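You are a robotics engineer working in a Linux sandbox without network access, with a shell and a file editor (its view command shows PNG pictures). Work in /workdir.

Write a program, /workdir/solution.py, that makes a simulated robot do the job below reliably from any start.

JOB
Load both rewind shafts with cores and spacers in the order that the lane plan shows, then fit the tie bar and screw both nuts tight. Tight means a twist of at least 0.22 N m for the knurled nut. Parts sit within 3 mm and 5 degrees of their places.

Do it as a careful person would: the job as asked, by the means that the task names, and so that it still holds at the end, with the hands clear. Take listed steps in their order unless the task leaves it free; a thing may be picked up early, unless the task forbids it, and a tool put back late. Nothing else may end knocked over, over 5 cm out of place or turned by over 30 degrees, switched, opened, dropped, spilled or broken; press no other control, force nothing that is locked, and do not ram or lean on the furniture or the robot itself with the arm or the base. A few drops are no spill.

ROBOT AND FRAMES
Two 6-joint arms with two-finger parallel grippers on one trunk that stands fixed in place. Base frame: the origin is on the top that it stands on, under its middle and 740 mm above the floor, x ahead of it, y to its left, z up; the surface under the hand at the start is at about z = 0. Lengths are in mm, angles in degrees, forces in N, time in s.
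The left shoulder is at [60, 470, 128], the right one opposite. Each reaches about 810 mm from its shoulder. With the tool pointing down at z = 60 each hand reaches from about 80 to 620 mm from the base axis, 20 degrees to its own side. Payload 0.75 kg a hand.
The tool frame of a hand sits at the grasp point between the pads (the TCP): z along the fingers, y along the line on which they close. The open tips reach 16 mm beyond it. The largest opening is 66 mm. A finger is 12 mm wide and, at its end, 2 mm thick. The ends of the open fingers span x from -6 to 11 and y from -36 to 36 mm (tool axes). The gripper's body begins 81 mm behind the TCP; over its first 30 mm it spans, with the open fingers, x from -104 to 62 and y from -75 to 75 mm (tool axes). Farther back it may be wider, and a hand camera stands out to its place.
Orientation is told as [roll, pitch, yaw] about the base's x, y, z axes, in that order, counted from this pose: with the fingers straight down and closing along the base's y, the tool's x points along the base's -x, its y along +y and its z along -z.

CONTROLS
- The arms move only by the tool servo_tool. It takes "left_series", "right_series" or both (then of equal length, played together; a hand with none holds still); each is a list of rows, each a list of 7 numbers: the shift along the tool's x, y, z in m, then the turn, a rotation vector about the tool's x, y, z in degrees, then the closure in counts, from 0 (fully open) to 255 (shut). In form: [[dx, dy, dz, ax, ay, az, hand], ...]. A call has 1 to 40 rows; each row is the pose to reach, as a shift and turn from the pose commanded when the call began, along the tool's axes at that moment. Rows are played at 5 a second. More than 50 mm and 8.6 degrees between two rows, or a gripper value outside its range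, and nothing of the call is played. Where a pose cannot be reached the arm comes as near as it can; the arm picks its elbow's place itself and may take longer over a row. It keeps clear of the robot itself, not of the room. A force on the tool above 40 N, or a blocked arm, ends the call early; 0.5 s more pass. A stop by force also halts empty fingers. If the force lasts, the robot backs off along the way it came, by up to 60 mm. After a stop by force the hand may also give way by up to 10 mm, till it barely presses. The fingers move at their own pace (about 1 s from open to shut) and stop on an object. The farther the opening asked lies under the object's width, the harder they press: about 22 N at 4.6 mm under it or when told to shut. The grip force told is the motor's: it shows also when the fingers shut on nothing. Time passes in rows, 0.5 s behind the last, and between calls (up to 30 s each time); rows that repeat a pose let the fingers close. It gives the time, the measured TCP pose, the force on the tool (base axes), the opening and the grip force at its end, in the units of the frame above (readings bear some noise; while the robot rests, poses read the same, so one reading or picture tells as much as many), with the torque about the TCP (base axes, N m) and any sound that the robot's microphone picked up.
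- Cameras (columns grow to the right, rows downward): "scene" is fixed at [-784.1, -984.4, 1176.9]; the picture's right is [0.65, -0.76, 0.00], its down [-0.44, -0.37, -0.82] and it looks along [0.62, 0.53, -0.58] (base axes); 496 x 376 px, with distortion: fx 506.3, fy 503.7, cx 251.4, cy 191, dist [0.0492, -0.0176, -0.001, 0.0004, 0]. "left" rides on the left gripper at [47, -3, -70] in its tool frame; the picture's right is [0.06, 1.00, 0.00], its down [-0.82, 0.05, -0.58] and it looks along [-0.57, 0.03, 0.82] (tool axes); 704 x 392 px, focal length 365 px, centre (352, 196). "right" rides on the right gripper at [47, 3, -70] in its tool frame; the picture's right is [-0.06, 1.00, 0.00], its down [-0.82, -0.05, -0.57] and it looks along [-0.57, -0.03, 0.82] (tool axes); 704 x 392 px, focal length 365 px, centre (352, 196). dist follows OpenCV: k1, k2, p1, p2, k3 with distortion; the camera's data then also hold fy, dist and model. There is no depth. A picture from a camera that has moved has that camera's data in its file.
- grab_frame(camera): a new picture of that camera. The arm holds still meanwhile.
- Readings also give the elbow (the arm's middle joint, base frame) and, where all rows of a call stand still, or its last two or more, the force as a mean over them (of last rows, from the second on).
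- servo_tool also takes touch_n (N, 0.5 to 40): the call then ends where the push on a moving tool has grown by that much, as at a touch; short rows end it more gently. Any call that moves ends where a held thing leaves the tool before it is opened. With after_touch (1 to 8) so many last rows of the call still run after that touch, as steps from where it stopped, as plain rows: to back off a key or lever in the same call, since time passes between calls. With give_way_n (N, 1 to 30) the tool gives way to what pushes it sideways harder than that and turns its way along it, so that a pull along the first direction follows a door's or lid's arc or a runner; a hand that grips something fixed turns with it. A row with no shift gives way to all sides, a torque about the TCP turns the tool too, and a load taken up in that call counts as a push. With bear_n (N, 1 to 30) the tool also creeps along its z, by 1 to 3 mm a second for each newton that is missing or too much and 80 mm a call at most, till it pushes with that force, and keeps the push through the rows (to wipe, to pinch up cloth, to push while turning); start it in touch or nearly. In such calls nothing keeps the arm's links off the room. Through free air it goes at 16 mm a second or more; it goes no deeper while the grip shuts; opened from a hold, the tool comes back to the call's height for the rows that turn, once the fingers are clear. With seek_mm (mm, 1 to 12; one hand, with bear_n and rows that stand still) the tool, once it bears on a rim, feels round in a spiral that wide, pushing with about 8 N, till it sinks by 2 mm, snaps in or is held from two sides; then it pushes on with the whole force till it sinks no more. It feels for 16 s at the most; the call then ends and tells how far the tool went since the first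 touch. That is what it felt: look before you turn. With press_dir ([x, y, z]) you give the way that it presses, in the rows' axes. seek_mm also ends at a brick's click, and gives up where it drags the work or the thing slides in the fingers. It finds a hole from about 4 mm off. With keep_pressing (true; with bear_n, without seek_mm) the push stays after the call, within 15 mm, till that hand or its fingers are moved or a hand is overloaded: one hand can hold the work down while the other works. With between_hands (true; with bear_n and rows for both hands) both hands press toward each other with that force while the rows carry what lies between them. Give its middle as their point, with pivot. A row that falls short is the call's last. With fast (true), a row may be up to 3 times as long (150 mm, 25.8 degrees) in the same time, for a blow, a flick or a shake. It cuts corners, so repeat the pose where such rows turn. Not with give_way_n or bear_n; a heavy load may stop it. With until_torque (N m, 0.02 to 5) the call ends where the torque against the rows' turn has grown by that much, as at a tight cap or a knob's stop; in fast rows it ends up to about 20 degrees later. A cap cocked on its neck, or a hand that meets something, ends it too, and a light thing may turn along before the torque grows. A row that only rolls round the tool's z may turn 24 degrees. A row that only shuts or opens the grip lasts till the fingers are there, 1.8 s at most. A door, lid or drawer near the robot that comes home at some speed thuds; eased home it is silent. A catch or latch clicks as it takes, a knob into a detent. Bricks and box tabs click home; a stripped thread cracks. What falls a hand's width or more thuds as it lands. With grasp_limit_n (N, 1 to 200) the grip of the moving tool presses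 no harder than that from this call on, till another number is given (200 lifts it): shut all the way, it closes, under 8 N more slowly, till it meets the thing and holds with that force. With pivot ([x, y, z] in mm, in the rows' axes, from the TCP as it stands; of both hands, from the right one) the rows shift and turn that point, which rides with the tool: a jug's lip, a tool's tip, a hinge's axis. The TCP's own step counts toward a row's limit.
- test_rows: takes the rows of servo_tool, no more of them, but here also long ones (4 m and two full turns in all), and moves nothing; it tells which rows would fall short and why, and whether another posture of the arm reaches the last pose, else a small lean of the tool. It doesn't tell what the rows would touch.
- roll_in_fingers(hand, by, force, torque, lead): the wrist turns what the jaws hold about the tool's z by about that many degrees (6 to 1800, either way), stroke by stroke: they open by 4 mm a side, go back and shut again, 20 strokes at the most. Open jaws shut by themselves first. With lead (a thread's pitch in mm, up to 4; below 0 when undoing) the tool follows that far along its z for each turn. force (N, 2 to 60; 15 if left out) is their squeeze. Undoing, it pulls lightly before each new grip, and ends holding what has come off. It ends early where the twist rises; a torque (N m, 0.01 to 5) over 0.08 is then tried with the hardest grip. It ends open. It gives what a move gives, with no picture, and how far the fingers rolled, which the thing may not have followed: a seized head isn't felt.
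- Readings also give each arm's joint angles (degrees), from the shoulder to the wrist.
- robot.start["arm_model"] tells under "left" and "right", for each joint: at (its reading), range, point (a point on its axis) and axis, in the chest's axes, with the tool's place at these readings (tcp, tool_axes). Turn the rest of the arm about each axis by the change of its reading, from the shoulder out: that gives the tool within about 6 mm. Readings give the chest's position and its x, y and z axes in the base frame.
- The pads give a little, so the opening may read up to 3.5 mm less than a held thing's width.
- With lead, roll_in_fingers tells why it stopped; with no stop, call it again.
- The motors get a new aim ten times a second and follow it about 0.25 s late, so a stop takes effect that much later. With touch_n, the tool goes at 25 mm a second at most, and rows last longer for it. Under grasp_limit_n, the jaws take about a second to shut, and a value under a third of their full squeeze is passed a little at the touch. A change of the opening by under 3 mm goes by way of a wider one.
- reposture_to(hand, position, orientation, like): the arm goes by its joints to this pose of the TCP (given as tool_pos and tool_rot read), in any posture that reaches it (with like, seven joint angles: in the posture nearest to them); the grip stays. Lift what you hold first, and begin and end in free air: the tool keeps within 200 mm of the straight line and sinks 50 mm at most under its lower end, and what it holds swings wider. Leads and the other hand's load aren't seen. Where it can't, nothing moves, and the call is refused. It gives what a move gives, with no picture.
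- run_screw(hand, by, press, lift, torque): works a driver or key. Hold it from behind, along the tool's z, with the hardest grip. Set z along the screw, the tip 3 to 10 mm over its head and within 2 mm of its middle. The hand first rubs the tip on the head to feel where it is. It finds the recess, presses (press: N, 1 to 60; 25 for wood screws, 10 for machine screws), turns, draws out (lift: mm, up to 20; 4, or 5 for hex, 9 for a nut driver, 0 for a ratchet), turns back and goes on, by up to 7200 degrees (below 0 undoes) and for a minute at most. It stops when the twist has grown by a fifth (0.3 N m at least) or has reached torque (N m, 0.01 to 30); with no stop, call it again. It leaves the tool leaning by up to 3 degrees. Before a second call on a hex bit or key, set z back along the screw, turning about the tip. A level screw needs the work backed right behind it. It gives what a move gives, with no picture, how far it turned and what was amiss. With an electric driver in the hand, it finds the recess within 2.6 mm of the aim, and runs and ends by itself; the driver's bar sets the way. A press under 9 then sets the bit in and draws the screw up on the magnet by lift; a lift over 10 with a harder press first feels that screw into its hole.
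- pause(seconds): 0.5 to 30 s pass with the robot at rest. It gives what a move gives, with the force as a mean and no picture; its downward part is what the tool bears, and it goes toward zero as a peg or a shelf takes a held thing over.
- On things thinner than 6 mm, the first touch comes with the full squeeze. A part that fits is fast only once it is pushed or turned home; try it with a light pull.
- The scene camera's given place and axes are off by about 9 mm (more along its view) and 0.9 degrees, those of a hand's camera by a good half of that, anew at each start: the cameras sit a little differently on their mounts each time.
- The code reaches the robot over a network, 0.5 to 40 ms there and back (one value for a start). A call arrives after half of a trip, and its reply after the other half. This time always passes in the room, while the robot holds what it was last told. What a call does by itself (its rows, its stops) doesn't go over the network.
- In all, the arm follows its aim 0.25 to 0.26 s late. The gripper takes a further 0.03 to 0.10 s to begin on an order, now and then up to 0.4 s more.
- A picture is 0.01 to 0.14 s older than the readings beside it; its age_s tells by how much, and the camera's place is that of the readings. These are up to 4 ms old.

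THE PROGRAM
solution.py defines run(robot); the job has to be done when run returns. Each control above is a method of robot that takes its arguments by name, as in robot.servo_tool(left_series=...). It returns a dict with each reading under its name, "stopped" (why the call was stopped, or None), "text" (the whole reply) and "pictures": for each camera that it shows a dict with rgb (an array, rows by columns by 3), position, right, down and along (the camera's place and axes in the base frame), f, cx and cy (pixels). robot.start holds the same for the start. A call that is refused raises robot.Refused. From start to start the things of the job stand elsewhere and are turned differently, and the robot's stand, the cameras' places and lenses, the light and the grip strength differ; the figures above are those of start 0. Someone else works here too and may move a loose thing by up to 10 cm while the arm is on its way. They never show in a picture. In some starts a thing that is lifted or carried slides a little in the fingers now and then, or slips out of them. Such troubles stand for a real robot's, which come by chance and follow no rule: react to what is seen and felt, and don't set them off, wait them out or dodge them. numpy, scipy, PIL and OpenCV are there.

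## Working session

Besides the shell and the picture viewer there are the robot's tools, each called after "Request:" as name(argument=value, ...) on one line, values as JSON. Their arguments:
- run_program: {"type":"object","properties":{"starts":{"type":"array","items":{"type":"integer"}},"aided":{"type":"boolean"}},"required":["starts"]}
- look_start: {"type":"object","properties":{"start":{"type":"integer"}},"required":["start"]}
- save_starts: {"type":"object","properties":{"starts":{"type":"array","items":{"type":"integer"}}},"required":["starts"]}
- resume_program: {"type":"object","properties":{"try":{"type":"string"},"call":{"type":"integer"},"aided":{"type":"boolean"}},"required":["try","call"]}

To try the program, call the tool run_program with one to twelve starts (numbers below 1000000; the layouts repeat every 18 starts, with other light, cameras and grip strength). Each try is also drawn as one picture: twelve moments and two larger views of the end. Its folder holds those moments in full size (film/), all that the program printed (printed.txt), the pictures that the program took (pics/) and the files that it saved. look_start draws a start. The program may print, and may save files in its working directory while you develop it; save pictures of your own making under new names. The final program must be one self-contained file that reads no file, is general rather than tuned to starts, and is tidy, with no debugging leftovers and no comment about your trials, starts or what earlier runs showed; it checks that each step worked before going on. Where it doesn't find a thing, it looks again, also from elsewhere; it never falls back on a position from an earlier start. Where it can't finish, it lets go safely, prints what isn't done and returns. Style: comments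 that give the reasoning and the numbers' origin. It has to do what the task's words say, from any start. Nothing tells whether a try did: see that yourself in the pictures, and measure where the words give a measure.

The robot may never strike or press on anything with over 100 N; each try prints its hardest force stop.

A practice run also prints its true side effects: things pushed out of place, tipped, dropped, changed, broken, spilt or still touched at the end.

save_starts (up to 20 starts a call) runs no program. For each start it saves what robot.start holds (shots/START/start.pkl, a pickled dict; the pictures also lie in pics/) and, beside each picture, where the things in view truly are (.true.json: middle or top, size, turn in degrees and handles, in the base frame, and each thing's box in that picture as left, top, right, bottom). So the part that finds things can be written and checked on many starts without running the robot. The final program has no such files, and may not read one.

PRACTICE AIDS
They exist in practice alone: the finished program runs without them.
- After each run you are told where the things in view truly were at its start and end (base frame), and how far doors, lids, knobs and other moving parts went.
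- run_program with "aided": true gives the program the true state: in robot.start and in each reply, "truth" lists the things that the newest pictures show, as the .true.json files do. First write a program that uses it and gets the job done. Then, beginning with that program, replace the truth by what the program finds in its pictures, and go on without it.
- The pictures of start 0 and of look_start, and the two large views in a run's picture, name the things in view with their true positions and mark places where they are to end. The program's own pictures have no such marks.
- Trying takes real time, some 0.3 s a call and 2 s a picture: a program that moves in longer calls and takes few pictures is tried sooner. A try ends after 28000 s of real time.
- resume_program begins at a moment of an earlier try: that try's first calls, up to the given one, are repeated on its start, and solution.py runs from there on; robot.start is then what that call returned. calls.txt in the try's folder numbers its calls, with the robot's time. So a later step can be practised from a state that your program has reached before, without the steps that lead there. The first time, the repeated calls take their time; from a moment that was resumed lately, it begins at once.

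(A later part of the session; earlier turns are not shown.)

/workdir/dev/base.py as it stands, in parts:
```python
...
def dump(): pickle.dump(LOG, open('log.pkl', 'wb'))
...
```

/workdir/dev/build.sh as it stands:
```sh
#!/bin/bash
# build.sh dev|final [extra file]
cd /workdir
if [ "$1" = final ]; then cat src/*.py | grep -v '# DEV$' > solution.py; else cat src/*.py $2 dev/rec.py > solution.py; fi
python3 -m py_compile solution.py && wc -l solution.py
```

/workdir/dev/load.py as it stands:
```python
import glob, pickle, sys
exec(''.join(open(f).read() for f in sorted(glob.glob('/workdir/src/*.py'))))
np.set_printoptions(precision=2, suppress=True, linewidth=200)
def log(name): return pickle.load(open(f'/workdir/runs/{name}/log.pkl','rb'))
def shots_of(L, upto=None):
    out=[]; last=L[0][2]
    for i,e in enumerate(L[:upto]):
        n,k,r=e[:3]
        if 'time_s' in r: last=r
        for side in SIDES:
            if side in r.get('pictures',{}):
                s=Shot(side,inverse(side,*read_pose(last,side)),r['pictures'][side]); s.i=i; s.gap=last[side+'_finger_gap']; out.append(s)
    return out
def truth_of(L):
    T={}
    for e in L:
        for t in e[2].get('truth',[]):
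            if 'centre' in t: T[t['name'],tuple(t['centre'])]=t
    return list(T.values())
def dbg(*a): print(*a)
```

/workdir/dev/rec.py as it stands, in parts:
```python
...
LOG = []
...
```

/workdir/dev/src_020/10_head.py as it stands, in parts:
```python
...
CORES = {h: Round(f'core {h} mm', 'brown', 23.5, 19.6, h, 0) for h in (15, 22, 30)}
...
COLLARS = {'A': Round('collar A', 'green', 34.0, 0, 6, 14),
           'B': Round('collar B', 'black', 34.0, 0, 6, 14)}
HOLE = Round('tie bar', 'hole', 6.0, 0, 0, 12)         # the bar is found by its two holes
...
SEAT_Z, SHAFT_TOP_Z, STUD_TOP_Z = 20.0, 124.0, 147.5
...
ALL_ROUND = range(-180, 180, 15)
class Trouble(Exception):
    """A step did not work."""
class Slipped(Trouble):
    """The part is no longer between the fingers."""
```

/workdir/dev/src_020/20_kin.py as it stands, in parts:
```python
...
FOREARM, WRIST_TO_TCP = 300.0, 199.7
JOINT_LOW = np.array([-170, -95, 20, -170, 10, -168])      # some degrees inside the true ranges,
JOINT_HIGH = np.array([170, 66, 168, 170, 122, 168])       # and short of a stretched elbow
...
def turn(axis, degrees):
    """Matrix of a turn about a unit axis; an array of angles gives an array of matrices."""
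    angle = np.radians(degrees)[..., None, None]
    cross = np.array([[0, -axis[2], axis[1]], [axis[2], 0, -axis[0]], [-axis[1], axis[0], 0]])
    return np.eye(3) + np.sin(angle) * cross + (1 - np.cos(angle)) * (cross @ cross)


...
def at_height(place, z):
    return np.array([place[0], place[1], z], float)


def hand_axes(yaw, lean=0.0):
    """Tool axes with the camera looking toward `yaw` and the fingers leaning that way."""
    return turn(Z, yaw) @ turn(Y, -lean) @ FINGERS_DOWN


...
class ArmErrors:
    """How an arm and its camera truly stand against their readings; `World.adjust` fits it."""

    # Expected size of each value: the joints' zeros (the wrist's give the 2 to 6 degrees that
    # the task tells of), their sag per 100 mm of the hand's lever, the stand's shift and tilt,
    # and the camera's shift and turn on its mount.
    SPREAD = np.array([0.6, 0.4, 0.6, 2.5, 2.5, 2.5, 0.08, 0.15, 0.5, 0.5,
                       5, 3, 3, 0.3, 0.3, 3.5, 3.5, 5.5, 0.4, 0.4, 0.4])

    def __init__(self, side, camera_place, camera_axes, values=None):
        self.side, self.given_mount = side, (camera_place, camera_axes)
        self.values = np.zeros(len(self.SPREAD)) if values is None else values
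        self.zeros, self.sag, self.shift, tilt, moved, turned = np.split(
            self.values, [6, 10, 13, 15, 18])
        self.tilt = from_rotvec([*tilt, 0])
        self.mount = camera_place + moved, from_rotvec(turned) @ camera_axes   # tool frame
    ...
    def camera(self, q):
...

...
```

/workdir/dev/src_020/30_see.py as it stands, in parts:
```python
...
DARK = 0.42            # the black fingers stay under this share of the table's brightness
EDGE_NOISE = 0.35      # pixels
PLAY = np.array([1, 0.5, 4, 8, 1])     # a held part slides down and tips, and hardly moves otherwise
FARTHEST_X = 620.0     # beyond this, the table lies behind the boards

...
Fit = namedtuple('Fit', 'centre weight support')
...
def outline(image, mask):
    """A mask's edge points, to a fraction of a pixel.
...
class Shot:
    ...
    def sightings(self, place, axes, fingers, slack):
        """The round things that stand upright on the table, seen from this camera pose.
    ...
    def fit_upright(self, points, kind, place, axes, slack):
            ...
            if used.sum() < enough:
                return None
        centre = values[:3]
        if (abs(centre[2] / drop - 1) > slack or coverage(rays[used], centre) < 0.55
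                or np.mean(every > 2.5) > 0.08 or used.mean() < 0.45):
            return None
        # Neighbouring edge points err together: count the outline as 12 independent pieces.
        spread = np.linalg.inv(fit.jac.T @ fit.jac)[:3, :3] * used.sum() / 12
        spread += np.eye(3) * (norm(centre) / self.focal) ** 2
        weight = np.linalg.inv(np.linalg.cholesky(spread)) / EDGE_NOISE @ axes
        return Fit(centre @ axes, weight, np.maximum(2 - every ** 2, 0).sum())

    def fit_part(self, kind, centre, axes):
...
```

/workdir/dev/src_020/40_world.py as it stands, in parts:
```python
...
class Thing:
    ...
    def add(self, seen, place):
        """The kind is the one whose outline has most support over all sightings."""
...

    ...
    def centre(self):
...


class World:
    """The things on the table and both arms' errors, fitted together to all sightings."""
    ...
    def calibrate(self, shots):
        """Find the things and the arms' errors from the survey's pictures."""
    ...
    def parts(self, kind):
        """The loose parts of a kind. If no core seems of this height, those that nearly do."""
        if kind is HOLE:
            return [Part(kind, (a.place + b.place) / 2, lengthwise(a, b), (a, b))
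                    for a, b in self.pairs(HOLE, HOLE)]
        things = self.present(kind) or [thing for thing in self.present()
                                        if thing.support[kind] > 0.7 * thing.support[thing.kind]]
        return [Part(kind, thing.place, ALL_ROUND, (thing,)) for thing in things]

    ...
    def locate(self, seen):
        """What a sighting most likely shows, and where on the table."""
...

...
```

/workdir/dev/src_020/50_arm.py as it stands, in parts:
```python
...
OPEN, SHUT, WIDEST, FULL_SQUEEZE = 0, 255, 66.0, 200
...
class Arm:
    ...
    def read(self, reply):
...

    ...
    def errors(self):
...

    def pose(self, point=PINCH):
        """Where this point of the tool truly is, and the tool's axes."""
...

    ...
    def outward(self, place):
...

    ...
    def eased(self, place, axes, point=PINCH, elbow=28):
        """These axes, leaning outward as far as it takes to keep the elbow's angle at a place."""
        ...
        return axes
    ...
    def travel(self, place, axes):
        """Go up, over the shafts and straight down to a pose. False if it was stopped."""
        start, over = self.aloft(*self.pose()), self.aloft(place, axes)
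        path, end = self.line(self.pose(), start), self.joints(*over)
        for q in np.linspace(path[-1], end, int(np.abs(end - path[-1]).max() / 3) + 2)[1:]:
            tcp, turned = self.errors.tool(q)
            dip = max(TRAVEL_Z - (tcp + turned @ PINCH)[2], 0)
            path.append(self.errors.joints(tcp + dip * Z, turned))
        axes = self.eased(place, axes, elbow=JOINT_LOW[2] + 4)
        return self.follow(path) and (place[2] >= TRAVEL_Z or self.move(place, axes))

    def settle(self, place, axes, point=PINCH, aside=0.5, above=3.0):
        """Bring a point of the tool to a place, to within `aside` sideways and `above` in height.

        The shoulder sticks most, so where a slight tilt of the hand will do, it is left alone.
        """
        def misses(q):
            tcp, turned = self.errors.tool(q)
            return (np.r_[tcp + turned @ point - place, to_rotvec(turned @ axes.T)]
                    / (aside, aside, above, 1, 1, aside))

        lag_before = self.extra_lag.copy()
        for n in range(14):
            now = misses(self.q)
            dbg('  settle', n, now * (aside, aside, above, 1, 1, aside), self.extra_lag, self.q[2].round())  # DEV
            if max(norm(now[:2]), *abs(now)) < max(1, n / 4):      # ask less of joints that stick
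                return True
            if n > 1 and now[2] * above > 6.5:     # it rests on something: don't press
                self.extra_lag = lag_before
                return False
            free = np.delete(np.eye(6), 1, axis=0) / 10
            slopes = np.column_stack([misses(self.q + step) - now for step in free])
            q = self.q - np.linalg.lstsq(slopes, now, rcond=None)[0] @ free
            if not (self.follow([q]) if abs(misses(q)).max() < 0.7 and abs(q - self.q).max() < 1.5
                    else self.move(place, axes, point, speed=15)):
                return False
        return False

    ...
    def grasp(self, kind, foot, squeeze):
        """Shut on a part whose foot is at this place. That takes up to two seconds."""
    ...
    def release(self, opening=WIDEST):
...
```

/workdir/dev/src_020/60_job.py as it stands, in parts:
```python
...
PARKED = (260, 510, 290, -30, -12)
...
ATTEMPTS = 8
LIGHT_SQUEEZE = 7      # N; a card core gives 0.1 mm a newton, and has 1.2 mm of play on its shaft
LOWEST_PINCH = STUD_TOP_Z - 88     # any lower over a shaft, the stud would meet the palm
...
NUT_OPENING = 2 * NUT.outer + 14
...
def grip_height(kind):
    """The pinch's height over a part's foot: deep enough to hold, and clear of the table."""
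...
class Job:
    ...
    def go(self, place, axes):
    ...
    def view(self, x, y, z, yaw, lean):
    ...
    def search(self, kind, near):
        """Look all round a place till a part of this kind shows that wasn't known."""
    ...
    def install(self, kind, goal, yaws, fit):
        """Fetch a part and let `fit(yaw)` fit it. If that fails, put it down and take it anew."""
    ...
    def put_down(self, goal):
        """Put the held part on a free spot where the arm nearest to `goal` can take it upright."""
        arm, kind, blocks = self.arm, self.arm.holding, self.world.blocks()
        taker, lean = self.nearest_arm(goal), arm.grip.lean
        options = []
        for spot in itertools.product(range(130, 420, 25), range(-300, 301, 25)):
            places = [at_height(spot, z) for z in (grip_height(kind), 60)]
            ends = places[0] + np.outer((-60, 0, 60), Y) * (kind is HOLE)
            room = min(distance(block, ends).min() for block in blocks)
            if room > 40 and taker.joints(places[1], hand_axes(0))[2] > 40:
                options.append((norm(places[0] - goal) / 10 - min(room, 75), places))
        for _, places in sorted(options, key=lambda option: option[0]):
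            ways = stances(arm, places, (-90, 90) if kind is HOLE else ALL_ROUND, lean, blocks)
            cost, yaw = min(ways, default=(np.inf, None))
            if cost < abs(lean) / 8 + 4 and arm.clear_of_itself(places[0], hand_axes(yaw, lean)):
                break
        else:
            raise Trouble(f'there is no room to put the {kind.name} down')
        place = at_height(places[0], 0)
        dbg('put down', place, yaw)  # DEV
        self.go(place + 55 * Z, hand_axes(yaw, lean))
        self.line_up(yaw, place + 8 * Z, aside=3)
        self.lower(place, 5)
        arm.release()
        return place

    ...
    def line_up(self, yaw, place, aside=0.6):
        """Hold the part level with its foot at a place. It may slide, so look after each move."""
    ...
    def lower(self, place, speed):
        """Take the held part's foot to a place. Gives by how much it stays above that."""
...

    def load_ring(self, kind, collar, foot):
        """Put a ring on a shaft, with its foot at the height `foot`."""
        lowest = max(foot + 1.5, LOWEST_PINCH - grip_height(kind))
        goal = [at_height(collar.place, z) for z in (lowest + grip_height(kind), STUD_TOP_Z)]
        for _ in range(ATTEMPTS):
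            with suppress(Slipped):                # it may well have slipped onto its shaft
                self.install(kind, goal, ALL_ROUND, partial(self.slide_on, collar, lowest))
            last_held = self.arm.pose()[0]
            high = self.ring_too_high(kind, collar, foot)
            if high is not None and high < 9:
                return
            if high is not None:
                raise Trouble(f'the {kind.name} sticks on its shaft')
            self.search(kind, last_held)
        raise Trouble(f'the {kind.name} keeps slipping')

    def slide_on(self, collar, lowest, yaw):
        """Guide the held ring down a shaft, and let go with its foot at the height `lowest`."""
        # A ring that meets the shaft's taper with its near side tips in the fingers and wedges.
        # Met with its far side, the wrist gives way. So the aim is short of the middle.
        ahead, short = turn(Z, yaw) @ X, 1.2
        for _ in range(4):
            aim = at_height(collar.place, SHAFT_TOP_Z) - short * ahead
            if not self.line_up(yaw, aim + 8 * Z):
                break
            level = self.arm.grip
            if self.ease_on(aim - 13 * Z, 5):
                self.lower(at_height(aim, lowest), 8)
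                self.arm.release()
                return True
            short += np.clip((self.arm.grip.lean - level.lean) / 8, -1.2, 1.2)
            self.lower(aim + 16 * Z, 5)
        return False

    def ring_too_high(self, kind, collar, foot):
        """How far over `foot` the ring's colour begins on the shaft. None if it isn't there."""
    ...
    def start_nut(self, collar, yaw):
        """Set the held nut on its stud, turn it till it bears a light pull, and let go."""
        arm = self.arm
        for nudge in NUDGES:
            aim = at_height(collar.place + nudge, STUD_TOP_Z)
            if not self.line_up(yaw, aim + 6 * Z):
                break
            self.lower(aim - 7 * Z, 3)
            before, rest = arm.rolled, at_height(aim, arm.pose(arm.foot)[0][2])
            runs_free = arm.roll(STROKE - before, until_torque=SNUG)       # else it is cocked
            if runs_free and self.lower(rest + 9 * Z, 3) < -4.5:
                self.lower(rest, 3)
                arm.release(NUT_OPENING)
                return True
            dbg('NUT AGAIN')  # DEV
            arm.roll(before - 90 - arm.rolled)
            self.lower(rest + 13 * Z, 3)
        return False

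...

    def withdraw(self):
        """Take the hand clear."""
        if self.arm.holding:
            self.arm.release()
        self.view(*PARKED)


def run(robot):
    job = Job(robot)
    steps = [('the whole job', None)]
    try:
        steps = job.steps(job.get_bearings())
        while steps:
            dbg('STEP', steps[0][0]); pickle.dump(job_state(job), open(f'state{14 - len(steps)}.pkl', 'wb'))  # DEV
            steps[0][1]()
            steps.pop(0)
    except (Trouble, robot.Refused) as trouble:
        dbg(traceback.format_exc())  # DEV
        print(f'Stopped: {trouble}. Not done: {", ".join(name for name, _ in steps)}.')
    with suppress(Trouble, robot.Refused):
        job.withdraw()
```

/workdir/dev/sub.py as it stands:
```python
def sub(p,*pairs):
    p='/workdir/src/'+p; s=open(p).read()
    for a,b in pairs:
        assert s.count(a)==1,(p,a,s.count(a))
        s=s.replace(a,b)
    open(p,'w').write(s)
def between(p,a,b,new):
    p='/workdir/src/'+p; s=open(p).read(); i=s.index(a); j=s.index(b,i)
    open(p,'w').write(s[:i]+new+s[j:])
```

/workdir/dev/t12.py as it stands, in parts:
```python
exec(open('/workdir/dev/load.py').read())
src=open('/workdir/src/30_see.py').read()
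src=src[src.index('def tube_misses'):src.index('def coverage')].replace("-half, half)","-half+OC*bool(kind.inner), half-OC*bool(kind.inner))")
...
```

```bash
cd /workdir && cat > /tmp/e.py <<'E'
exec(open('dev/sub.py').read())
sub('30_see.py',("""        spread += np.eye(3) * (norm(centre) / self.focal) ** 2
        weight = np.linalg.inv(np.linalg.cholesky(spread)) / EDGE_NOISE @ axes
""","""        spread += np.eye(3) * (norm(centre) / self.focal) ** 2
        spread = spread * EDGE_NOISE ** 2 + np.outer(centre, centre) * RANGE_NOISE ** 2
        weight = np.linalg.inv(np.linalg.cholesky(spread)) @ axes
"""),
("""EDGE_NOISE = 0.35      # pixels
""","""EDGE_NOISE = 0.35      # pixels
RANGE_NOISE = 0.05     # rounded edges make a ring look small from the side, and so too far away
"""))
sub('20_kin.py',("""0.08, 0.15, 0.5, 0.5,
                       5, 3, 3, 0.3""","""0.03, 0.08, 0.2, 0.2,
                       5, 3, 1, 0.3"""))
E
python3 /tmp/e.py; cat > dev/t14.py <<'E'
exec(open('/workdir/dev/load.py').read())
import os
def dbg(*a): pass
names={}
for d in sorted(glob.glob('/workdir/runs/*')):
    n=os.path.basename(d)
    if n[:3]>=sys.argv[2] and os.path.exists(d+'/state0.pkl'): names[n[4:]]=n
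for name in list(names.values())[int(sys.argv[1])::2]:
    L=log(name); T=[t for t in truth_of(L[:52]) if t['centre'][2]<20]
    w=World(L[0][2]); w.calibrate([s for s in shots_of(L,52) if s.i>0])
    A=[];B=[];ratio={}
    for th in w.things:
        if th.kind in COLLARS.values() or th.kind is HOLE: continue
        t=next((t for t in T if norm(th.place-t['centre'][:2])<20),None)
        if t: 
            A.append(th.place); B.append(t['centre'][:2])
            if 'core' in t['name']:
                k=CORES[{'n':15,'m':22,'w':30}[t['name'][0]]]
                for o in CORES.values():
                    if o!=k and th.support[o]>0.5*th.support[k]: ratio[k.height,o.height]=round(float(th.support[o]/th.support[k]),2)
    A=np.array(A)@[1,1j];B=np.array(B)@[1,1j]; M=np.c_[A,np.ones(len(A))]; c=np.linalg.lstsq(M,B,rcond=None)[0]
    print(name,f'{abs(c[0]):.4f} {np.sqrt(np.mean(abs(M@c-B)**2)):.2f} n{len(w.things)}',min(len(t.sightings) for t in w.things),len(w.collars),len(w.fingertips),np.r_[w.errors['left'].values[12:15],w.errors['right'].values[12:15]],ratio,flush=True)
E
(python3 dev/t14.py 0 016 > /tmp/o1 &  python3 dev/t14.py 1 016 > /tmp/o2; wait); cat /tmp/o1 /tmp/o2
```

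```text
019_start12 1.0003 0.46 n16 5 2 2 [ 0.79  0.25 -0.05  0.18  0.1  -0.06] {(22, 30): 0.59}
018_start15 0.9998 0.40 n16 2 2 2 [-0.2   0.42 -0.36 -0.14 -0.03 -0.15] {(15, 22): 0.65, (22, 15): 0.52}
019_start2 1.0017 0.37 n16 7 2 2 [ 0.32 -0.13  0.29  0.97 -0.07 -0.06] {(22, 15): 0.54}
018_start17 1.0004 0.35 n16 5 2 2 [ 0.48  0.16 -0.05 -0.87  0.16 -0.06] {(30, 22): 0.6}
019_start1 0.9990 0.45 n16 5 2 2 [ 1.08  0.16 -0.25 -0.34  0.04  0.15] {(30, 22): 0.8}
019_start11 0.9999 0.42 n16 6 2 2 [ 0.04 -0.03 -0.41 -0.18 -0.24 -0.42] {(22, 15): 0.64, (22, 30): 0.63}
019_start5 1.0006 0.40 n16 4 2 2 [ 0.21 -0.07  0.19  0.19  0.05  0.03] {(30, 22): 0.73, (15, 22): 0.51}
020_start7 0.9997 0.27 n16 6 2 2 [-0.5   0.08 -0.11 -0.34  0.13 -0.16] {(15, 22): 0.74}
019_start9 1.0009 0.40 n15 5 2 2 [ 0.33 -0.31  0.45 -0.05 -0.01 -0.15] {(22, 15): 0.68}
020_start18 1.0006 0.46 n15 4 2 2 [0.38 0.07 0.15 0.23 0.09 0.3 ] {(15, 22): 0.53, (22, 15): 0.56}
020_start20 1.0014 0.38 n16 6 2 2 [ 0.08 -0.06  0.3   0.4  -0.04 -0.06] {}
020_start22 0.9995 0.44 n16 3 2 2 [ 0.51  0.34  0.38  0.38  0.14 -0.17] {(15, 22): 0.66}
020_start24 1.0007 0.46 n16 6 2 2 [-0.32  0.07  0.03 -0.78 -0.05 -0.17] {(15, 22): 0.56}
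020_start27 1.0010 0.41 n16 5 2 2 [-0.14 -0.23  0.47 -0.19  0.06 -0.19] {(30, 22): 0.54}
017_start13 1.0001 0.61 n16 2 2 2 [-0.21  0.47 -0.14 -0.35  0.13 -0.06] {(15, 22): 0.9, (22, 15): 0.69}
018_start16 1.0002 0.36 n16 6 2 2 [ 0.78 -0.18  0.02  0.04  0.3  -0.36] {(15, 22): 0.78, (22, 15): 0.55}
018_start3 0.9995 0.42 n16 4 2 2 [ 0.8   0.14 -0.03 -0.4  -0.16 -0.17] {(30, 22): 0.57, (15, 22): 0.65, (22, 15): 0.63}
019_start0 1.0004 0.41 n16 3 2 2 [ 0.5  -0.06  0.09 -0.57  0.16  0.51] {(15, 22): 0.69, (22, 15): 0.58}
019_start10 1.0009 0.39 n16 3 2 2 [ 0.27 -0.05 -0.02 -0.67 -0.04 -0.24] {(15, 22): 0.73}
019_start4 1.0004 0.38 n16 4 2 2 [-0.56  0.13  0.29  0.34 -0.07 -0.12] {(15, 22): 0.71, (30, 22): 0.87}
019_start6 0.9998 0.48 n16 5 2 2 [-0.47 -0.02  0.08 -0.84 -0.06 -0.08] {(15, 22): 0.5, (30, 22): 0.59}
019_start8 1.0007 0.41 n16 2 2 2 [-0.18 -0.26 -0.44 -0.5   0.24 -0.  ] {(15, 22): 0.67}
020_start14 1.0005 0.36 n16 4 2 2 [ 0.53  0.07  0.11 -0.07  0.18  0.38] {(15, 22): 0.69, (22, 15): 0.52, (22, 30): 0.56}
020_start19 1.0005 0.39 n16 6 2 2 [-0.18  0.23 -0.17 -0.45  0.01  0.13] {(30, 22): 0.97}
020_start21 0.9997 0.43 n16 3 2 2 [-0.1   0.04 -0.15 -0.08 -0.2  -0.22] {(15, 22): 0.62}
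020_start23 1.0008 0.40 n16 4 2 2 [ 0.08 -0.12  0.19  0.8   0.11 -0.01] {(30, 22): 0.51, (15, 22): 0.56}
020_start26 0.9999 0.41 n16 4 2 2 [ 0.09 -0.27 -0.51 -0.86  0.16 -0.03] {(15, 22): 0.64}
020_start28 1.0009 0.38 n16 3 2 2 [-0.01 -0.05 -0.05 -0.32  0.08 -0.22] {(30, 22): 0.85, (15, 22): 0.74, (22, 15): 0.55}
```

```bash
cd /workdir && cat > dev/t15.py <<'E'
exec(open('/workdir/dev/load.py').read())
import os
def dbg(*a): pass
rows=[]
for d in sorted(glob.glob('/workdir/runs/01[89]*')+glob.glob('/workdir/runs/020*'))[int(sys.argv[1])::2]:
    name=os.path.basename(d); L=log(name)
    w=World(L[0][2]); sh=[s for s in shots_of(L) if s.i>0 and s.gap>60]; w.calibrate([s for s in sh if s.i<52])
    for s in sh:
        cam,ax=w.camera(s)
        for one in w.sightings(s):
            kind,place=w.locate(one)
            t=next((t for t in L[s.i][2]['truth'] if 'centre' in t and norm(place-t['centre'][:2])<15 and 'core' in t['name'] and t['centre'][2]<20),None)
            if t and kind.colour=='brown':
                f=one.fits[kind]; v=ax@f.centre
                rows.append((name,s.i,{'n':15,'m':22,'w':30}[t['name'][0]],norm(v),np.degrees(np.arccos(-v[2]/norm(v))),{k.height:(round(f.support),round(float((cam+ax@f.centre)[2]-k.height/2),1)) for k,f in one.fits.items()},tuple(t['centre'])))
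pickle.dump(rows,open('/tmp/c'+sys.argv[1],'wb'))
E
(python3 dev/t15.py 0 &  python3 dev/t15.py 1; wait); cat > /tmp/a.py <<'E'
import pickle,numpy as np
R=pickle.load(open('/tmp/c0','rb'))+pickle.load(open('/tmp/c1','rb'))
def ratio(r): return max([v[0] for k,v in r[5].items() if k!=r[2]],default=0)/r[5].get(r[2],(1,))[0]
C=[r for r in R if r[3]<135]
print(len(C))
for r in sorted(C,key=ratio)[::-1][:14]: print(r[:3],round(r[3]),round(r[4]),r[5])
for lo,hi in ((0,10),(10,20),(20,30),(30,40),(40,50),(50,70)):
    print(lo,[(h,len(x),round(np.mean([ratio(r)>1 for r in x]),2),round(np.mean([h not in r[5] for r in x]),2)) for h in (15,22,30) for x in [[r for r in R if r[3]>135 and lo<r[4]<hi and r[2]==h]]])
E
python3 /tmp/a.py | sed 's/np.float64//g'
```

```text
128
('020_start21', 120, 22) 123 7 {15: (703, 5.7), 22: (707, -1.0), 30: (699, -9.1)}
('018_start3', 125, 22) 113 6 {15: (759, 7.0), 22: (771, -0.1), 30: (760, -8.0)}
('020_start14', 272, 22) 134 15 {15: (261, 7.5), 22: (275, 0.0), 30: (260, -8.4)}
('018_start3', 250, 22) 134 31 {15: (437, 7.7), 22: (492, 0.5), 30: (464, -7.5)}
('020_start21', 242, 22) 129 32 {15: (473, 7.5), 22: (553, 0.2), 30: (517, -7.8)}
('019_start8', 253, 22) 126 23 {15: (519, 5.9), 22: (612, -1.2), 30: (539, -9.2)}
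('020_start26', 117, 22) 120 33 {22: (802, -1.1), 30: (697, -9.1)}
('020_start7', 136, 15) 122 25 {15: (577, -0.6), 22: (496, -8.3)}
('019_start7', 144, 15) 123 25 {15: (626, -1.3), 22: (528, -8.4)}
('020_start20', 58, 15) 120 21 {15: (640, -1.1), 22: (520, -8.9)}
('020_start27', 260, 22) 122 33 {22: (757, -1.0), 30: (609, -9.3)}
('018_start3', 269, 22) 113 21 {15: (582, 6.3), 22: (792, -0.4), 30: (624, -7.3)}
('019_start9', 232, 22) 124 33 {22: (788, -1.0), 30: (618, -9.3)}
('018_start3', 58, 15) 115 21 {15: (781, -0.7), 22: (605, -7.6)}
0 [(15, 17, (0.12), (0.06)), (22, 9, (0.89), (0.11)), (30, 12, (0.25), (0.08))]
10 [(15, 68, (0.12), (0.0)), (22, 51, (0.04), (0.0)), (30, 40, (0.15), (0.02))]
20 [(15, 128, (0.08), (0.07)), (22, 110, (0.02), (0.0)), (30, 83, (0.04), (0.0))]
30 [(15, 152, (0.01), (0.01)), (22, 155, (0.0), (0.0)), (30, 91, (0.01), (0.01))]
40 [(15, 192, (0.0), (0.0)), (22, 121, (0.08), (0.03)), (30, 65, (0.08), (0.06))]
50 [(15, 101, (0.05), (0.03)), (22, 190, (0.12), (0.03)), (30, 50, (0.06), (0.02))]
```

```bash
cd /workdir && for d in runs/020* runs/018*; do grep -E "stroke|STEP nut|STEP last" $d/out.txt | awk '/STEP/{if(n)printf "%s/%d ", l,n; n=0} /stroke/{l=$4;n++}'; done; echo; grep -h -B1 "stroke" runs/020*/out.txt | grep -A1 "torque grew" | grep stroke | awk '{printf "%s ",$4}'; echo; grep -v settle runs/020_start14/out.txt | grep -B7 -A7 "NUT AGAIN" | cut -c1-170; grep -h "lowered 1[56][0-9]\.[0-9][0-9]" runs/020*/out.txt | sed 's/.*lowered//' | tr -d '[]' | awk '{printf "%s/%s ",$1,$4}'
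```

```text
136.09/7 135.9/7 135.88/7 135.94/7 135.96/7 136.05/7 135.86/7 135.98/7 135.88/7 136.07/7 136.13/7 136.01/7 135.99/7 136.0/7 136.13/7 135.9/7 135.97/7 135.78/7 135.88/7 135.87/7 136.07/7 135.98/7 135.94/7 135.9/7 136.01/7 136.08/7 135.77/7 135.87/7 135.98/7 135.95/7 136.02/8 135.97/7 
136.09 135.9 135.88 135.94 135.96 136.05 135.86 135.98 135.88 136.07 136.13 136.01 135.99 136.0 136.13 135.9 135.97 135.78 135.88 135.87 136.07 135.98 135.94 135.9 
[413 768s] STEP nut B
[413 768s] plan nut 0.15 [ 362.9  -162.33] right 45 0 55.65
[427 792s] gripped 34.9 26.0 [-0.17 -0.   11.9 ]
[429 795s] fit nut [ 0.41 -0.05  0.54  0.85  0.  ] 0.84
[435 803s] fit nut [ 0.14  0.05 -0.26 -0.54 -0.01] 0.75
[436 806s] lowered 140.5 [ 1.49 -0.65  6.71] 34.9 [([365.0, -28.0, 155.0], 1)]
[438 810s] lowered 156.21 [0.83 0.27 3.2 ] 34.9 [([365.0, -26.0, 167.0], 1)]
[438 810s] NUT AGAIN
[440 816s] lowered 160.21 [0.47 0.12 3.59] 34.9 [([365.0, -28.0, 172.0], 1)]
[441 816s] fit nut [-0.42  0.05 -0.02  0.35  0.  ] 0.86
[444 821s] fit nut [ 0.07 -0.05 -0.14 -0.29 -0.  ] 0.78
[445 824s] lowered 140.5 [ 0.03 -0.06  4.46] 34.9 [([364.0, -28.0, 153.0], 0)]
[447 829s] lowered 153.96 [-0.5  -1.57 -9.53] 34.9 [([364.0, -28.0, 152.0], 0)]
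[448 831s] lowered 144.96 [-0.51 -1.67 -0.54] 34.9 [([364.0, -28.0, 152.0], 0)]
[453 843s] gripped 34.5 6.0 [-2.6  -0.57 16.04]
153.55/-9.41 156.21/3.2 160.21/3.59 153.96/-9.53 154.42/-9.51 153.46/-9.4 153.48/-9.54 153.41/-9.42 153.36/-9.27 154.17/-9.5 153.61/-9.67 153.79/-9.46 153.35/-9.44 153.04/-7.82 153.54/-9.72 153.59/-9.45 155.49/-10.81 153.44/-8.87 153.76/-9.74 153.62/-9.57 153.84/-9.33 153.72/-9.72 153.93/-9.39 
```

```bash
cd /workdir && cat > /tmp/e.py <<'E'
exec(open('dev/sub.py').read())
sub('30_see.py',("""        return Fit(centre @ axes, weight, np.maximum(2 - every ** 2, 0).sum())
""","""        # From above, all cores have one outline. From near by, the distance tells them apart: it
        # is good to 3 mm at 100 mm, and its error grows with its square.
        off_table = (centre[2] - drop) / (3 * (drop / 100) ** 2)
        support = np.maximum(2 - every ** 2, 0).sum() / (1 + off_table ** 2) / (centre @ centre)
        return Fit(centre @ axes, weight, support)
"""))
sub('40_world.py',("> 0.7 * thing.support","> 0.5 * thing.support"))
sub('20_kin.py',("[-170, -95, 20, -170","[-170, -95, 26, -170"))
sub('50_arm.py',("elbow=JOINT_LOW[2] + 4)","elbow=JOINT_LOW[2])"),
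("""        lag_before = self.extra_lag.copy()
""","""        lag_before, too_high = self.extra_lag.copy(), 0
"""),
("""            if n > 1 and now[2] * above > 6.5:     # it rests on something: don't press
""","""            too_high = too_high + 1 if n and now[2] * above > 6.5 else 0
            if too_high == 2:                      # it rests on something: don't press
"""))
sub('60_job.py',("""                arm.release(NUT_OPENING)
                if np.convolve""","""                arm.release()
                if np.convolve"""))
between('60_job.py','    def load_ring(','    def slide_on(','''    def load_ring(self, kind, collar, foot):
        """Put a ring on a shaft, with its foot at the height `foot`."""
        lowest = max(foot + 1.5, LOWEST_PINCH - grip_height(kind))
        goal = [at_height(collar.place, z) for z in (lowest + grip_height(kind), STUD_TOP_Z)]
        high = None
        for attempt in range(ATTEMPTS):
            with suppress(Slipped):                # it may well have slipped onto its shaft
                if high is None:
                    self.install(kind, goal, ALL_ROUND, partial(self.slide_on, collar, lowest))
                else:
                    self.straighten(kind, collar, np.clip(foot + high, lowest, SHAFT_TOP_Z - 5),
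                                    45 * (-1) ** attempt)
            last_held = self.arm.pose()[0]
            high = self.ring_too_high(kind, collar, foot)
            if high is None:
                self.search(kind, last_held)
            elif high < 9:
                return
        raise Trouble(f'the {kind.name} does not come down on its shaft')

    def straighten(self, kind, collar, foot, aside):
        """Pinch a ring that hangs askew on its shaft. That levels it, and then it slides down."""
        arm, place = self.arm, at_height(collar.place, foot + grip_height(kind))
        axes = arm.eased(place + 30 * Z, hand_axes(arm.outward(place) + aside))
        self.go(place + 30 * Z, axes)
        if arm.settle(place + 30 * Z, axes, aside=2) and arm.settle(place, axes, aside=1):
            arm.grasp(kind, at_height(place, foot), LIGHT_SQUEEZE)
            dbg('STRAIGHT', [(t['centre'], t['tilt']) for t in arm.reply.get('truth', []) if norm(t['centre'] - place) < 25])  # DEV
            arm.release()

''')
between('60_job.py','    def withdraw(','def run(robot)','''    def withdraw(self):
        """Put down what is still held, and take the hand clear."""
        with suppress(Trouble):
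            if self.arm.holding:
                self.put_down(self.arm.pose()[0])
        self.arm.release()
        self.view(*PARKED)


''')
E
python3 /tmp/e.py; python3 dev/lint.py; (python3 dev/t14.py 0 019 > /tmp/o1 &  python3 dev/t14.py 1 019 > /tmp/o2; wait); cat /tmp/o1 /tmp/o2 | sed 's/\[.*\]//' | awk '{printf "%s | ",$0}' | cut -c1-2500
cat > dev/f1.py <<'E'

# fault injection: rings are let go off-centre over their shaft; only the first 6 steps run
_slide = Job.slide_on; _steps = Job.steps; _done = set(); _rng = np.random.default_rng()
def _bad_slide(self, collar, lowest, yaw):
    key = (id(collar), lowest, self.arm.holding)
    if key in _done: return _slide(self, collar, lowest, yaw)
    _done.add(key); off = turn(Z, _rng.uniform(0, 360)) @ X * _rng.uniform(3, 11); z = _rng.uniform(130, 160)
    self.line_up(yaw, at_height(collar.place, z) + off, 2)
    dbg('INJECT', off, z); self.arm.release(); raise Slipped('test')
Job.slide_on = _bad_slide
Job.steps = lambda self, lanes: _steps(self, lanes)[:8]
_high = Job.ring_too_high
def _h(self, kind, collar, foot):
    r = _high(self, kind, collar, foot); dbg('HIGH', r, [(t['name'], t['centre'], t['tilt']) for t in LOG[-1][2].get('truth', []) if 'centre' in t and norm(t['centre'][:2] - collar.place) < 60 and (t['centre'][2] > foot or t['tilt'] > 4)]); return r
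Job.ring_too_high = _h
E
dev/build.sh dev dev/f1.py
```

```text
unknown attrs {'SPREAD'}
unknown names set()
unused ['__init__', 'run', '_']
long [(205, 101), (347, 102), (595, 109), (635, 101), (647, 102), (668, 101), (907, 102), (929, 104), (938, 103), (961, 102), (1087, 101), (1095, 101), (1207, 101), (1282, 101)]
019_start0 1.0004 0.41 n16 3 2 2  {(15, 22): 0.7, (22, 15): 0.65} | 019_start10 1.0009 0.39 n16 3 2 2  {(15, 22): 0.68} | 019_start12 1.0003 0.46 n16 5 2 2  {(22, 30): 0.59} | 019_start4 1.0004 0.37 n16 4 2 2  {(15, 22): 0.68, (22, 15): 0.52, (30, 22): 0.97} | 019_start6 0.9998 0.48 n16 5 2 2  {(15, 22): 0.5, (30, 22): 0.61} | 019_start8 1.0007 0.41 n16 2 2 2  {(15, 22): 0.65} | 020_start14 1.0005 0.36 n16 4 2 2  {(15, 22): 0.65, (22, 15): 0.71, (22, 30): 0.54} | 020_start19 1.0005 0.39 n16 6 2 2  {(30, 22): 0.85} | 020_start21 0.9997 0.43 n16 3 2 2  {(15, 22): 0.5} | 020_start23 1.0008 0.40 n16 4 2 2  {(30, 22): 0.51, (15, 22): 0.55} | 020_start26 0.9999 0.41 n16 4 2 2  {(15, 22): 0.63} | 020_start28 1.0009 0.38 n16 3 2 2  {(30, 22): 0.86, (15, 22): 0.68, (22, 15): 0.55} | 019_start1 0.9990 0.45 n16 5 2 2  {(30, 22): 0.83} | 019_start11 0.9999 0.42 n16 6 2 2  {(22, 15): 0.68, (22, 30): 0.55} | 019_start2 1.0017 0.37 n16 7 2 2  {(22, 15): 0.54} | 019_start5 1.0006 0.40 n16 4 2 2  {(30, 22): 0.74} | 020_start7 0.9997 0.27 n16 6 2 2  {(15, 22): 0.69, (22, 15): 0.51} | 019_start9 1.0009 0.40 n15 5 2 2  {(22, 15): 0.74} | 020_start18 1.0006 0.46 n15 4 2 2  {(30, 22): 0.52, (15, 22): 0.52, (22, 15): 0.73} | 020_start20 1.0014 0.38 n16 6 2 2  {} | 020_start22 0.9995 0.44 n16 3 2 2  {(15, 22): 0.65, (30, 22): 0.54} | 020_start24 1.0007 0.46 n16 6 2 2  {(15, 22): 0.54} | 020_start27 1.0010 0.41 n16 5 2 2  {(30, 22): 0.58} | 
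1505 solution.py
```

Request:
run_program(starts=[10,13,14], aided=true)

```text
start 10: the program ran to its end; ended at 254 s after 125 calls; force stops 0; side effects: none; picture: runs/021_start10/film.png
truly, at the start (base frame, mm): narrow core middle [168.0, 303.0, 8.0], turned -165.0 degrees; narrow spacer middle [75.0, -98.0, 8.0], turned -53.0 degrees; medium spacer middle [450.0, 17.0, 11.0], turned -42.0 degrees; medium core middle [425.0, 355.0, 11.0], turned 31.0 degrees; narrow core middle [248.0, 197.0, 8.0], turned 3.0 degrees; narrow spacer middle [204.0, -162.0, 8.0], turned 110.0 degrees; wide spacer middle [202.0, -28.0, 15.0], turned 68.0 degrees; wide core middle [256.0, 279.0, 15.0], turned 99.0 degrees; medium core middle [452.0, -126.0, 11.0], turned 167.0 degrees; medium spacer middle [418.0, 153.0, 11.0], turned -130.0 degrees; tie bar middle [102.0, 92.0, 6.0], turned -100.0 degrees; knurled nut middle [196.0, 77.0, 9.0], turned 165.0 degrees; knurled nut middle [345.0, -175.0, 9.0], turned -70.0 degrees; leaflet middle [615.0, 202.0, 133.0], turned -92.0 degrees; lane plan middle [605.0, -210.0, 133.0], turned -90.0 degrees
truly, at the end (base frame, mm): narrow core middle [320.0, 87.0, 119.0], turned -152.0 degrees; narrow spacer middle [75.0, -98.0, 8.0], turned -53.0 degrees; medium spacer middle [450.0, 17.0, 11.0], turned -42.0 degrees; medium core middle [425.0, 355.0, 11.0], turned 31.0 degrees; narrow core middle [248.0, 197.0, 8.0], turned 3.0 degrees; narrow spacer middle [204.0, -162.0, 8.0], turned 110.0 degrees; wide spacer middle [202.0, -28.0, 15.0], turned 68.0 degrees; wide core middle [256.0, 279.0, 15.0], turned 99.0 degrees; medium core middle [452.0, -126.0, 11.0], turned 167.0 degrees; medium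 spacer middle [418.0, 153.0, 11.0], turned -130.0 degrees; tie bar middle [102.0, 92.0, 6.0], turned -100.0 degrees; knurled nut middle [196.0, 77.0, 9.0], turned 165.0 degrees; knurled nut middle [345.0, -175.0, 9.0], turned -70.0 degrees
Stopped: the core 15 mm does not come down on its shaft. Not done: core 15 mm on shaft A, spacer 15 mm on shaft B, spacer 22 mm on shaft A, core 22 mm on shaft B, core 15 mm on shaft A, spacer 15 mm on shaft B, spacer 30 mm on shaft A, core 30 mm on shaft B.

start 13: the program ran to its end; ended at 242 s after 119 calls; force stops 0; side effects: none; picture: runs/021_start13/film.png
truly, at the start (base frame, mm): narrow core middle [446.0, -36.0, 8.0], turned -126.0 degrees; medium spacer middle [361.0, -370.0, 11.0], turned -123.0 degrees; medium core middle [215.0, 291.0, 11.0], turned -13.0 degrees; narrow core middle [293.0, 278.0, 8.0], turned 105.0 degrees; narrow spacer middle [59.0, -203.0, 8.0], turned -175.0 degrees; wide spacer middle [369.0, -237.0, 15.0], turned 96.0 degrees; wide core middle [434.0, 103.0, 15.0], turned 159.0 degrees; medium core middle [445.0, -190.0, 11.0], turned -31.0 degrees; medium spacer middle [422.0, 262.0, 11.0], turned 161.0 degrees; tie bar middle [137.0, 55.0, 6.0], turned -119.0 degrees; knurled nut middle [355.0, -149.0, 9.0], turned 37.0 degrees; leaflet middle [609.0, 255.0, 133.0], turned -93.0 degrees; lane plan middle [602.0, -186.0, 133.0], turned -90.0 degrees
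truly, at the end (base frame, mm): narrow core middle [446.0, -36.0, 8.0], turned -126.0 degrees; narrow spacer middle [214.0, -166.0, 8.0], turned 124.0 degrees; medium spacer middle [361.0, -370.0, 11.0], turned -123.0 degrees; medium core middle [215.0, 291.0, 11.0], turned -13.0 degrees; narrow core middle [314.0, 94.0, 119.0], turned 89.0 degrees; wide spacer middle [369.0, -237.0, 15.0], turned 96.0 degrees; wide core middle [434.0, 103.0, 15.0], turned 159.0 degrees; medium core middle [445.0, -190.0, 11.0], turned -31.0 degrees; medium spacer middle [422.0, 262.0, 11.0], turned 161.0 degrees; tie bar middle [137.0, 55.0, 6.0], turned -119.0 degrees
Stopped: the core 15 mm does not come down on its shaft. Not done: core 15 mm on shaft A, spacer 15 mm on shaft B, spacer 22 mm on shaft A, core 22 mm on shaft B, core 15 mm on shaft A, spacer 15 mm on shaft B, spacer 30 mm on shaft A, core 30 mm on shaft B.

start 14: the program ran to its end; ended at 256 s after 125 calls; force stops 0; side effects: none; picture: runs/021_start14/film.png
truly, at the start (base frame, mm): narrow core middle [139.0, 140.0, 8.0], turned 90.0 degrees; narrow spacer middle [434.0, -315.0, 8.0], turned -49.0 degrees; medium spacer middle [118.0, -136.0, 11.0], turned 88.0 degrees; medium core middle [278.0, 218.0, 11.0], turned -12.0 degrees; narrow core middle [356.0, 226.0, 8.0], turned 82.0 degrees; narrow spacer middle [327.0, -342.0, 8.0], turned 160.0 degrees; wide spacer middle [485.0, 34.0, 15.0], turned 119.0 degrees; wide core middle [164.0, 288.0, 15.0], turned 84.0 degrees; medium core middle [101.0, 37.0, 11.0], turned -65.0 degrees; medium spacer middle [464.0, -92.0, 11.0], turned 163.0 degrees; tie bar middle [246.0, 10.0, 6.0], turned 83.0 degrees; knurled nut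 middle [377.0, 312.0, 9.0], turned -134.0 degrees; knurled nut middle [362.0, -165.0, 9.0], turned 13.0 degrees; lane plan middle [637.0, -262.0, 133.0], turned -95.0 degrees; leaflet middle [651.0, 235.0, 133.0], turned -94.0 degrees
truly, at the end (base frame, mm): narrow core middle [370.0, 88.0, 119.0], turned 122.0 degrees; narrow spacer middle [434.0, -315.0, 8.0], turned -49.0 degrees; medium spacer middle [118.0, -136.0, 11.0], turned 88.0 degrees; medium core middle [278.0, 218.0, 11.0], turned -12.0 degrees; narrow core middle [356.0, 226.0, 8.0], turned 82.0 degrees; narrow spacer middle [327.0, -342.0, 8.0], turned 160.0 degrees; wide spacer middle [485.0, 34.0, 15.0], turned 119.0 degrees; wide core middle [164.0, 288.0, 15.0], turned 84.0 degrees; medium core middle [101.0, 37.0, 11.0], turned -65.0 degrees; medium spacer middle [464.0, -92.0, 11.0], turned 163.0 degrees; tie bar middle [246.0, 10.0, 6.0], turned 83.0 degrees; knurled nut middle [377.0, 312.0, 9.0], turned -134.0 degrees; knurled nut middle [362.0, -165.0, 9.0], turned 13.0 degrees
Stopped: the core 15 mm does not come down on its shaft. Not done: core 15 mm on shaft A, spacer 15 mm on shaft B, spacer 22 mm on shaft A, core 22 mm on shaft B, core 15 mm on shaft A, spacer 15 mm on shaft B, spacer 30 mm on shaft A, core 30 mm on shaft B.
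```

```bash
cd /workdir && for d in runs/021*; do echo == $d; grep -E "INJECT|HIGH|STRAIGHT|SLIPPED|STOPPED|Trouble|Error" $d/out.txt | cut -c1-150; done
```

```text
== runs/021_start10
[68 121s] INJECT [ 7.73 -0.47  0.  ] 136.45
[71 126s] HIGH 106 [('narrow core', [320.0, 88.0, 119.0], 33)]
[75 139s] SLIPPED core 15 mm 33.1 [314.56  83.94 122.51]
[78 144s] HIGH 106 [('narrow core', [320.0, 88.0, 119.0], 33)]
[83 155s] STRAIGHT [([320.0, 88.0, 119.0], 33)]
[86 160s] HIGH 107 [('narrow core', [320.0, 88.0, 119.0], 33)]
[90 174s] SLIPPED core 15 mm 33.1 [315.29  85.04 122.3 ]
[93 179s] HIGH 107 [('narrow core', [320.0, 88.0, 119.0], 33)]
[98 190s] STRAIGHT [([320.0, 88.0, 119.0], 33)]
[101 196s] HIGH 107 [('narrow core', [320.0, 88.0, 119.0], 33)]
[106 210s] SLIPPED core 15 mm 20.9 [309.39  84.84 125.1 ]
[109 215s] HIGH 108 [('narrow core', [321.0, 88.0, 120.0], 34)]
[113 225s] STRAIGHT [([320.0, 87.0, 120.0], 32)]
[116 230s] HIGH 108 [('narrow core', [320.0, 87.0, 120.0], 31)]
[120 244s] SLIPPED core 15 mm 33.1 [314.75  83.35 122.45]
[123 249s] HIGH 107 [('narrow core', [320.0, 87.0, 119.0], 33)]
    raise Trouble(f'the {kind.name} does not come down on its shaft')
<run_path>.Trouble: the core 15 mm does not come down on its shaft
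== runs/021_start13
[65 116s] INJECT [0.14 5.85 0.  ] 137.25
[68 121s] HIGH 85 [('narrow core', [314.0, 94.0, 119.0], 32)]
[72 131s] STRAIGHT [([314.0, 94.0, 119.0], 32)]
[75 136s] HIGH 85 [('narrow core', [314.0, 94.0, 119.0], 31)]
[79 149s] STRAIGHT [([314.0, 93.0, 119.0], 32)]
[82 154s] HIGH 85 [('narrow core', [314.0, 94.0, 119.0], 32)]
[86 165s] STRAIGHT [([314.0, 94.0, 120.0], 31)]
[89 170s] HIGH 85 [('narrow core', [314.0, 94.0, 119.0], 31)]
[93 183s] STRAIGHT [([314.0, 94.0, 119.0], 32)]
[96 188s] HIGH 85 [('narrow core', [314.0, 94.0, 119.0], 32)]
[100 198s] STRAIGHT [([314.0, 94.0, 119.0], 31)]
[103 204s] HIGH 85 [('narrow core', [314.0, 94.0, 119.0], 31)]
[107 217s] STRAIGHT [([314.0, 94.0, 119.0], 32)]
[110 222s] HIGH 85 [('narrow core', [314.0, 94.0, 119.0], 32)]
[114 232s] STRAIGHT [([314.0, 94.0, 119.0], 31)]
[117 237s] HIGH 85 [('narrow core', [314.0, 94.0, 119.0], 32)]
    raise Trouble(f'the {kind.name} does not come down on its shaft')
<run_path>.Trouble: the core 15 mm does not come down on its shaft
== runs/021_start14
[65 117s] INJECT [ 6.53 -0.73  0.  ] 146.55
[68 122s] HIGH 107 [('narrow core', [370.0, 88.0, 119.0], 32)]
[74 138s] SLIPPED core 15 mm 20.3 [356.1   87.25 127.86]
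[77 144s] HIGH 108 [('narrow core', [370.0, 88.0, 119.0], 33)]
[81 153s] STRAIGHT [([370.0, 88.0, 120.0], 33)]
[84 159s] HIGH 108 [('narrow core', [370.0, 88.0, 119.0], 33)]
[88 172s] SLIPPED core 15 mm 32.1 [361.34  92.04 123.62]
[91 177s] HIGH 108 [('narrow core', [370.0, 88.0, 119.0], 33)]
[96 189s] STRAIGHT [([370.0, 88.0, 119.0], 33)]
[99 194s] HIGH 108 [('narrow core', [370.0, 88.0, 119.0], 33)]
[104 209s] SLIPPED core 15 mm 32.3 [361.54  92.66 123.36]
[107 214s] HIGH 108 [('narrow core', [370.0, 88.0, 119.0], 33)]
[112 226s] STRAIGHT [([370.0, 88.0, 119.0], 33)]
[115 231s] HIGH 108 [('narrow core', [370.0, 88.0, 119.0], 33)]
[120 246s] SLIPPED core 15 mm 32.3 [361.71  92.42 122.72]
[123 251s] HIGH 107 [('narrow core', [370.0, 88.0, 119.0], 33)]
    raise Trouble(f'the {kind.name} does not come down on its shaft')
<run_path>.Trouble: the core 15 mm does not come down on its shaft
```

```bash
cd /workdir && cat > /tmp/e.py <<'E'
exec(open('dev/sub.py').read())
sub('60_job.py',("""                    self.straighten(kind, collar, np.clip(foot + high, lowest, SHAFT_TOP_Z - 5),
                                    45 * (-1) ** attempt)
""","""                    self.take_off(kind, collar, 45 * (-1) ** attempt)
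"""))
between('60_job.py','    def straighten(','    def slide_on(','''    def take_off(self, kind, collar, aside):
        """Lift off a ring that hangs askew on top of its shaft, and put it down on the table."""
        arm, top = self.arm, at_height(collar.place, SHAFT_TOP_Z)
        axes = arm.eased(top + 40 * Z, hand_axes(arm.outward(top) + aside))
        self.go(top + 40 * Z, axes)
        if (arm.settle(top + 40 * Z, axes, aside=2)
                and arm.settle(top - 20 * Z, axes, aside=3)):      # down to its lower side
            arm.grasp(kind, top - 12 * Z, FULL_SQUEEZE)
            self.lower(top + 20 * Z, 4)
            self.put_down(top)

''')
E
python3 /tmp/e.py; sed -i 's/\[:8\]/[:10]/' dev/f1.py; dev/build.sh dev dev/f1.py
```

```text
1505 solution.py
```

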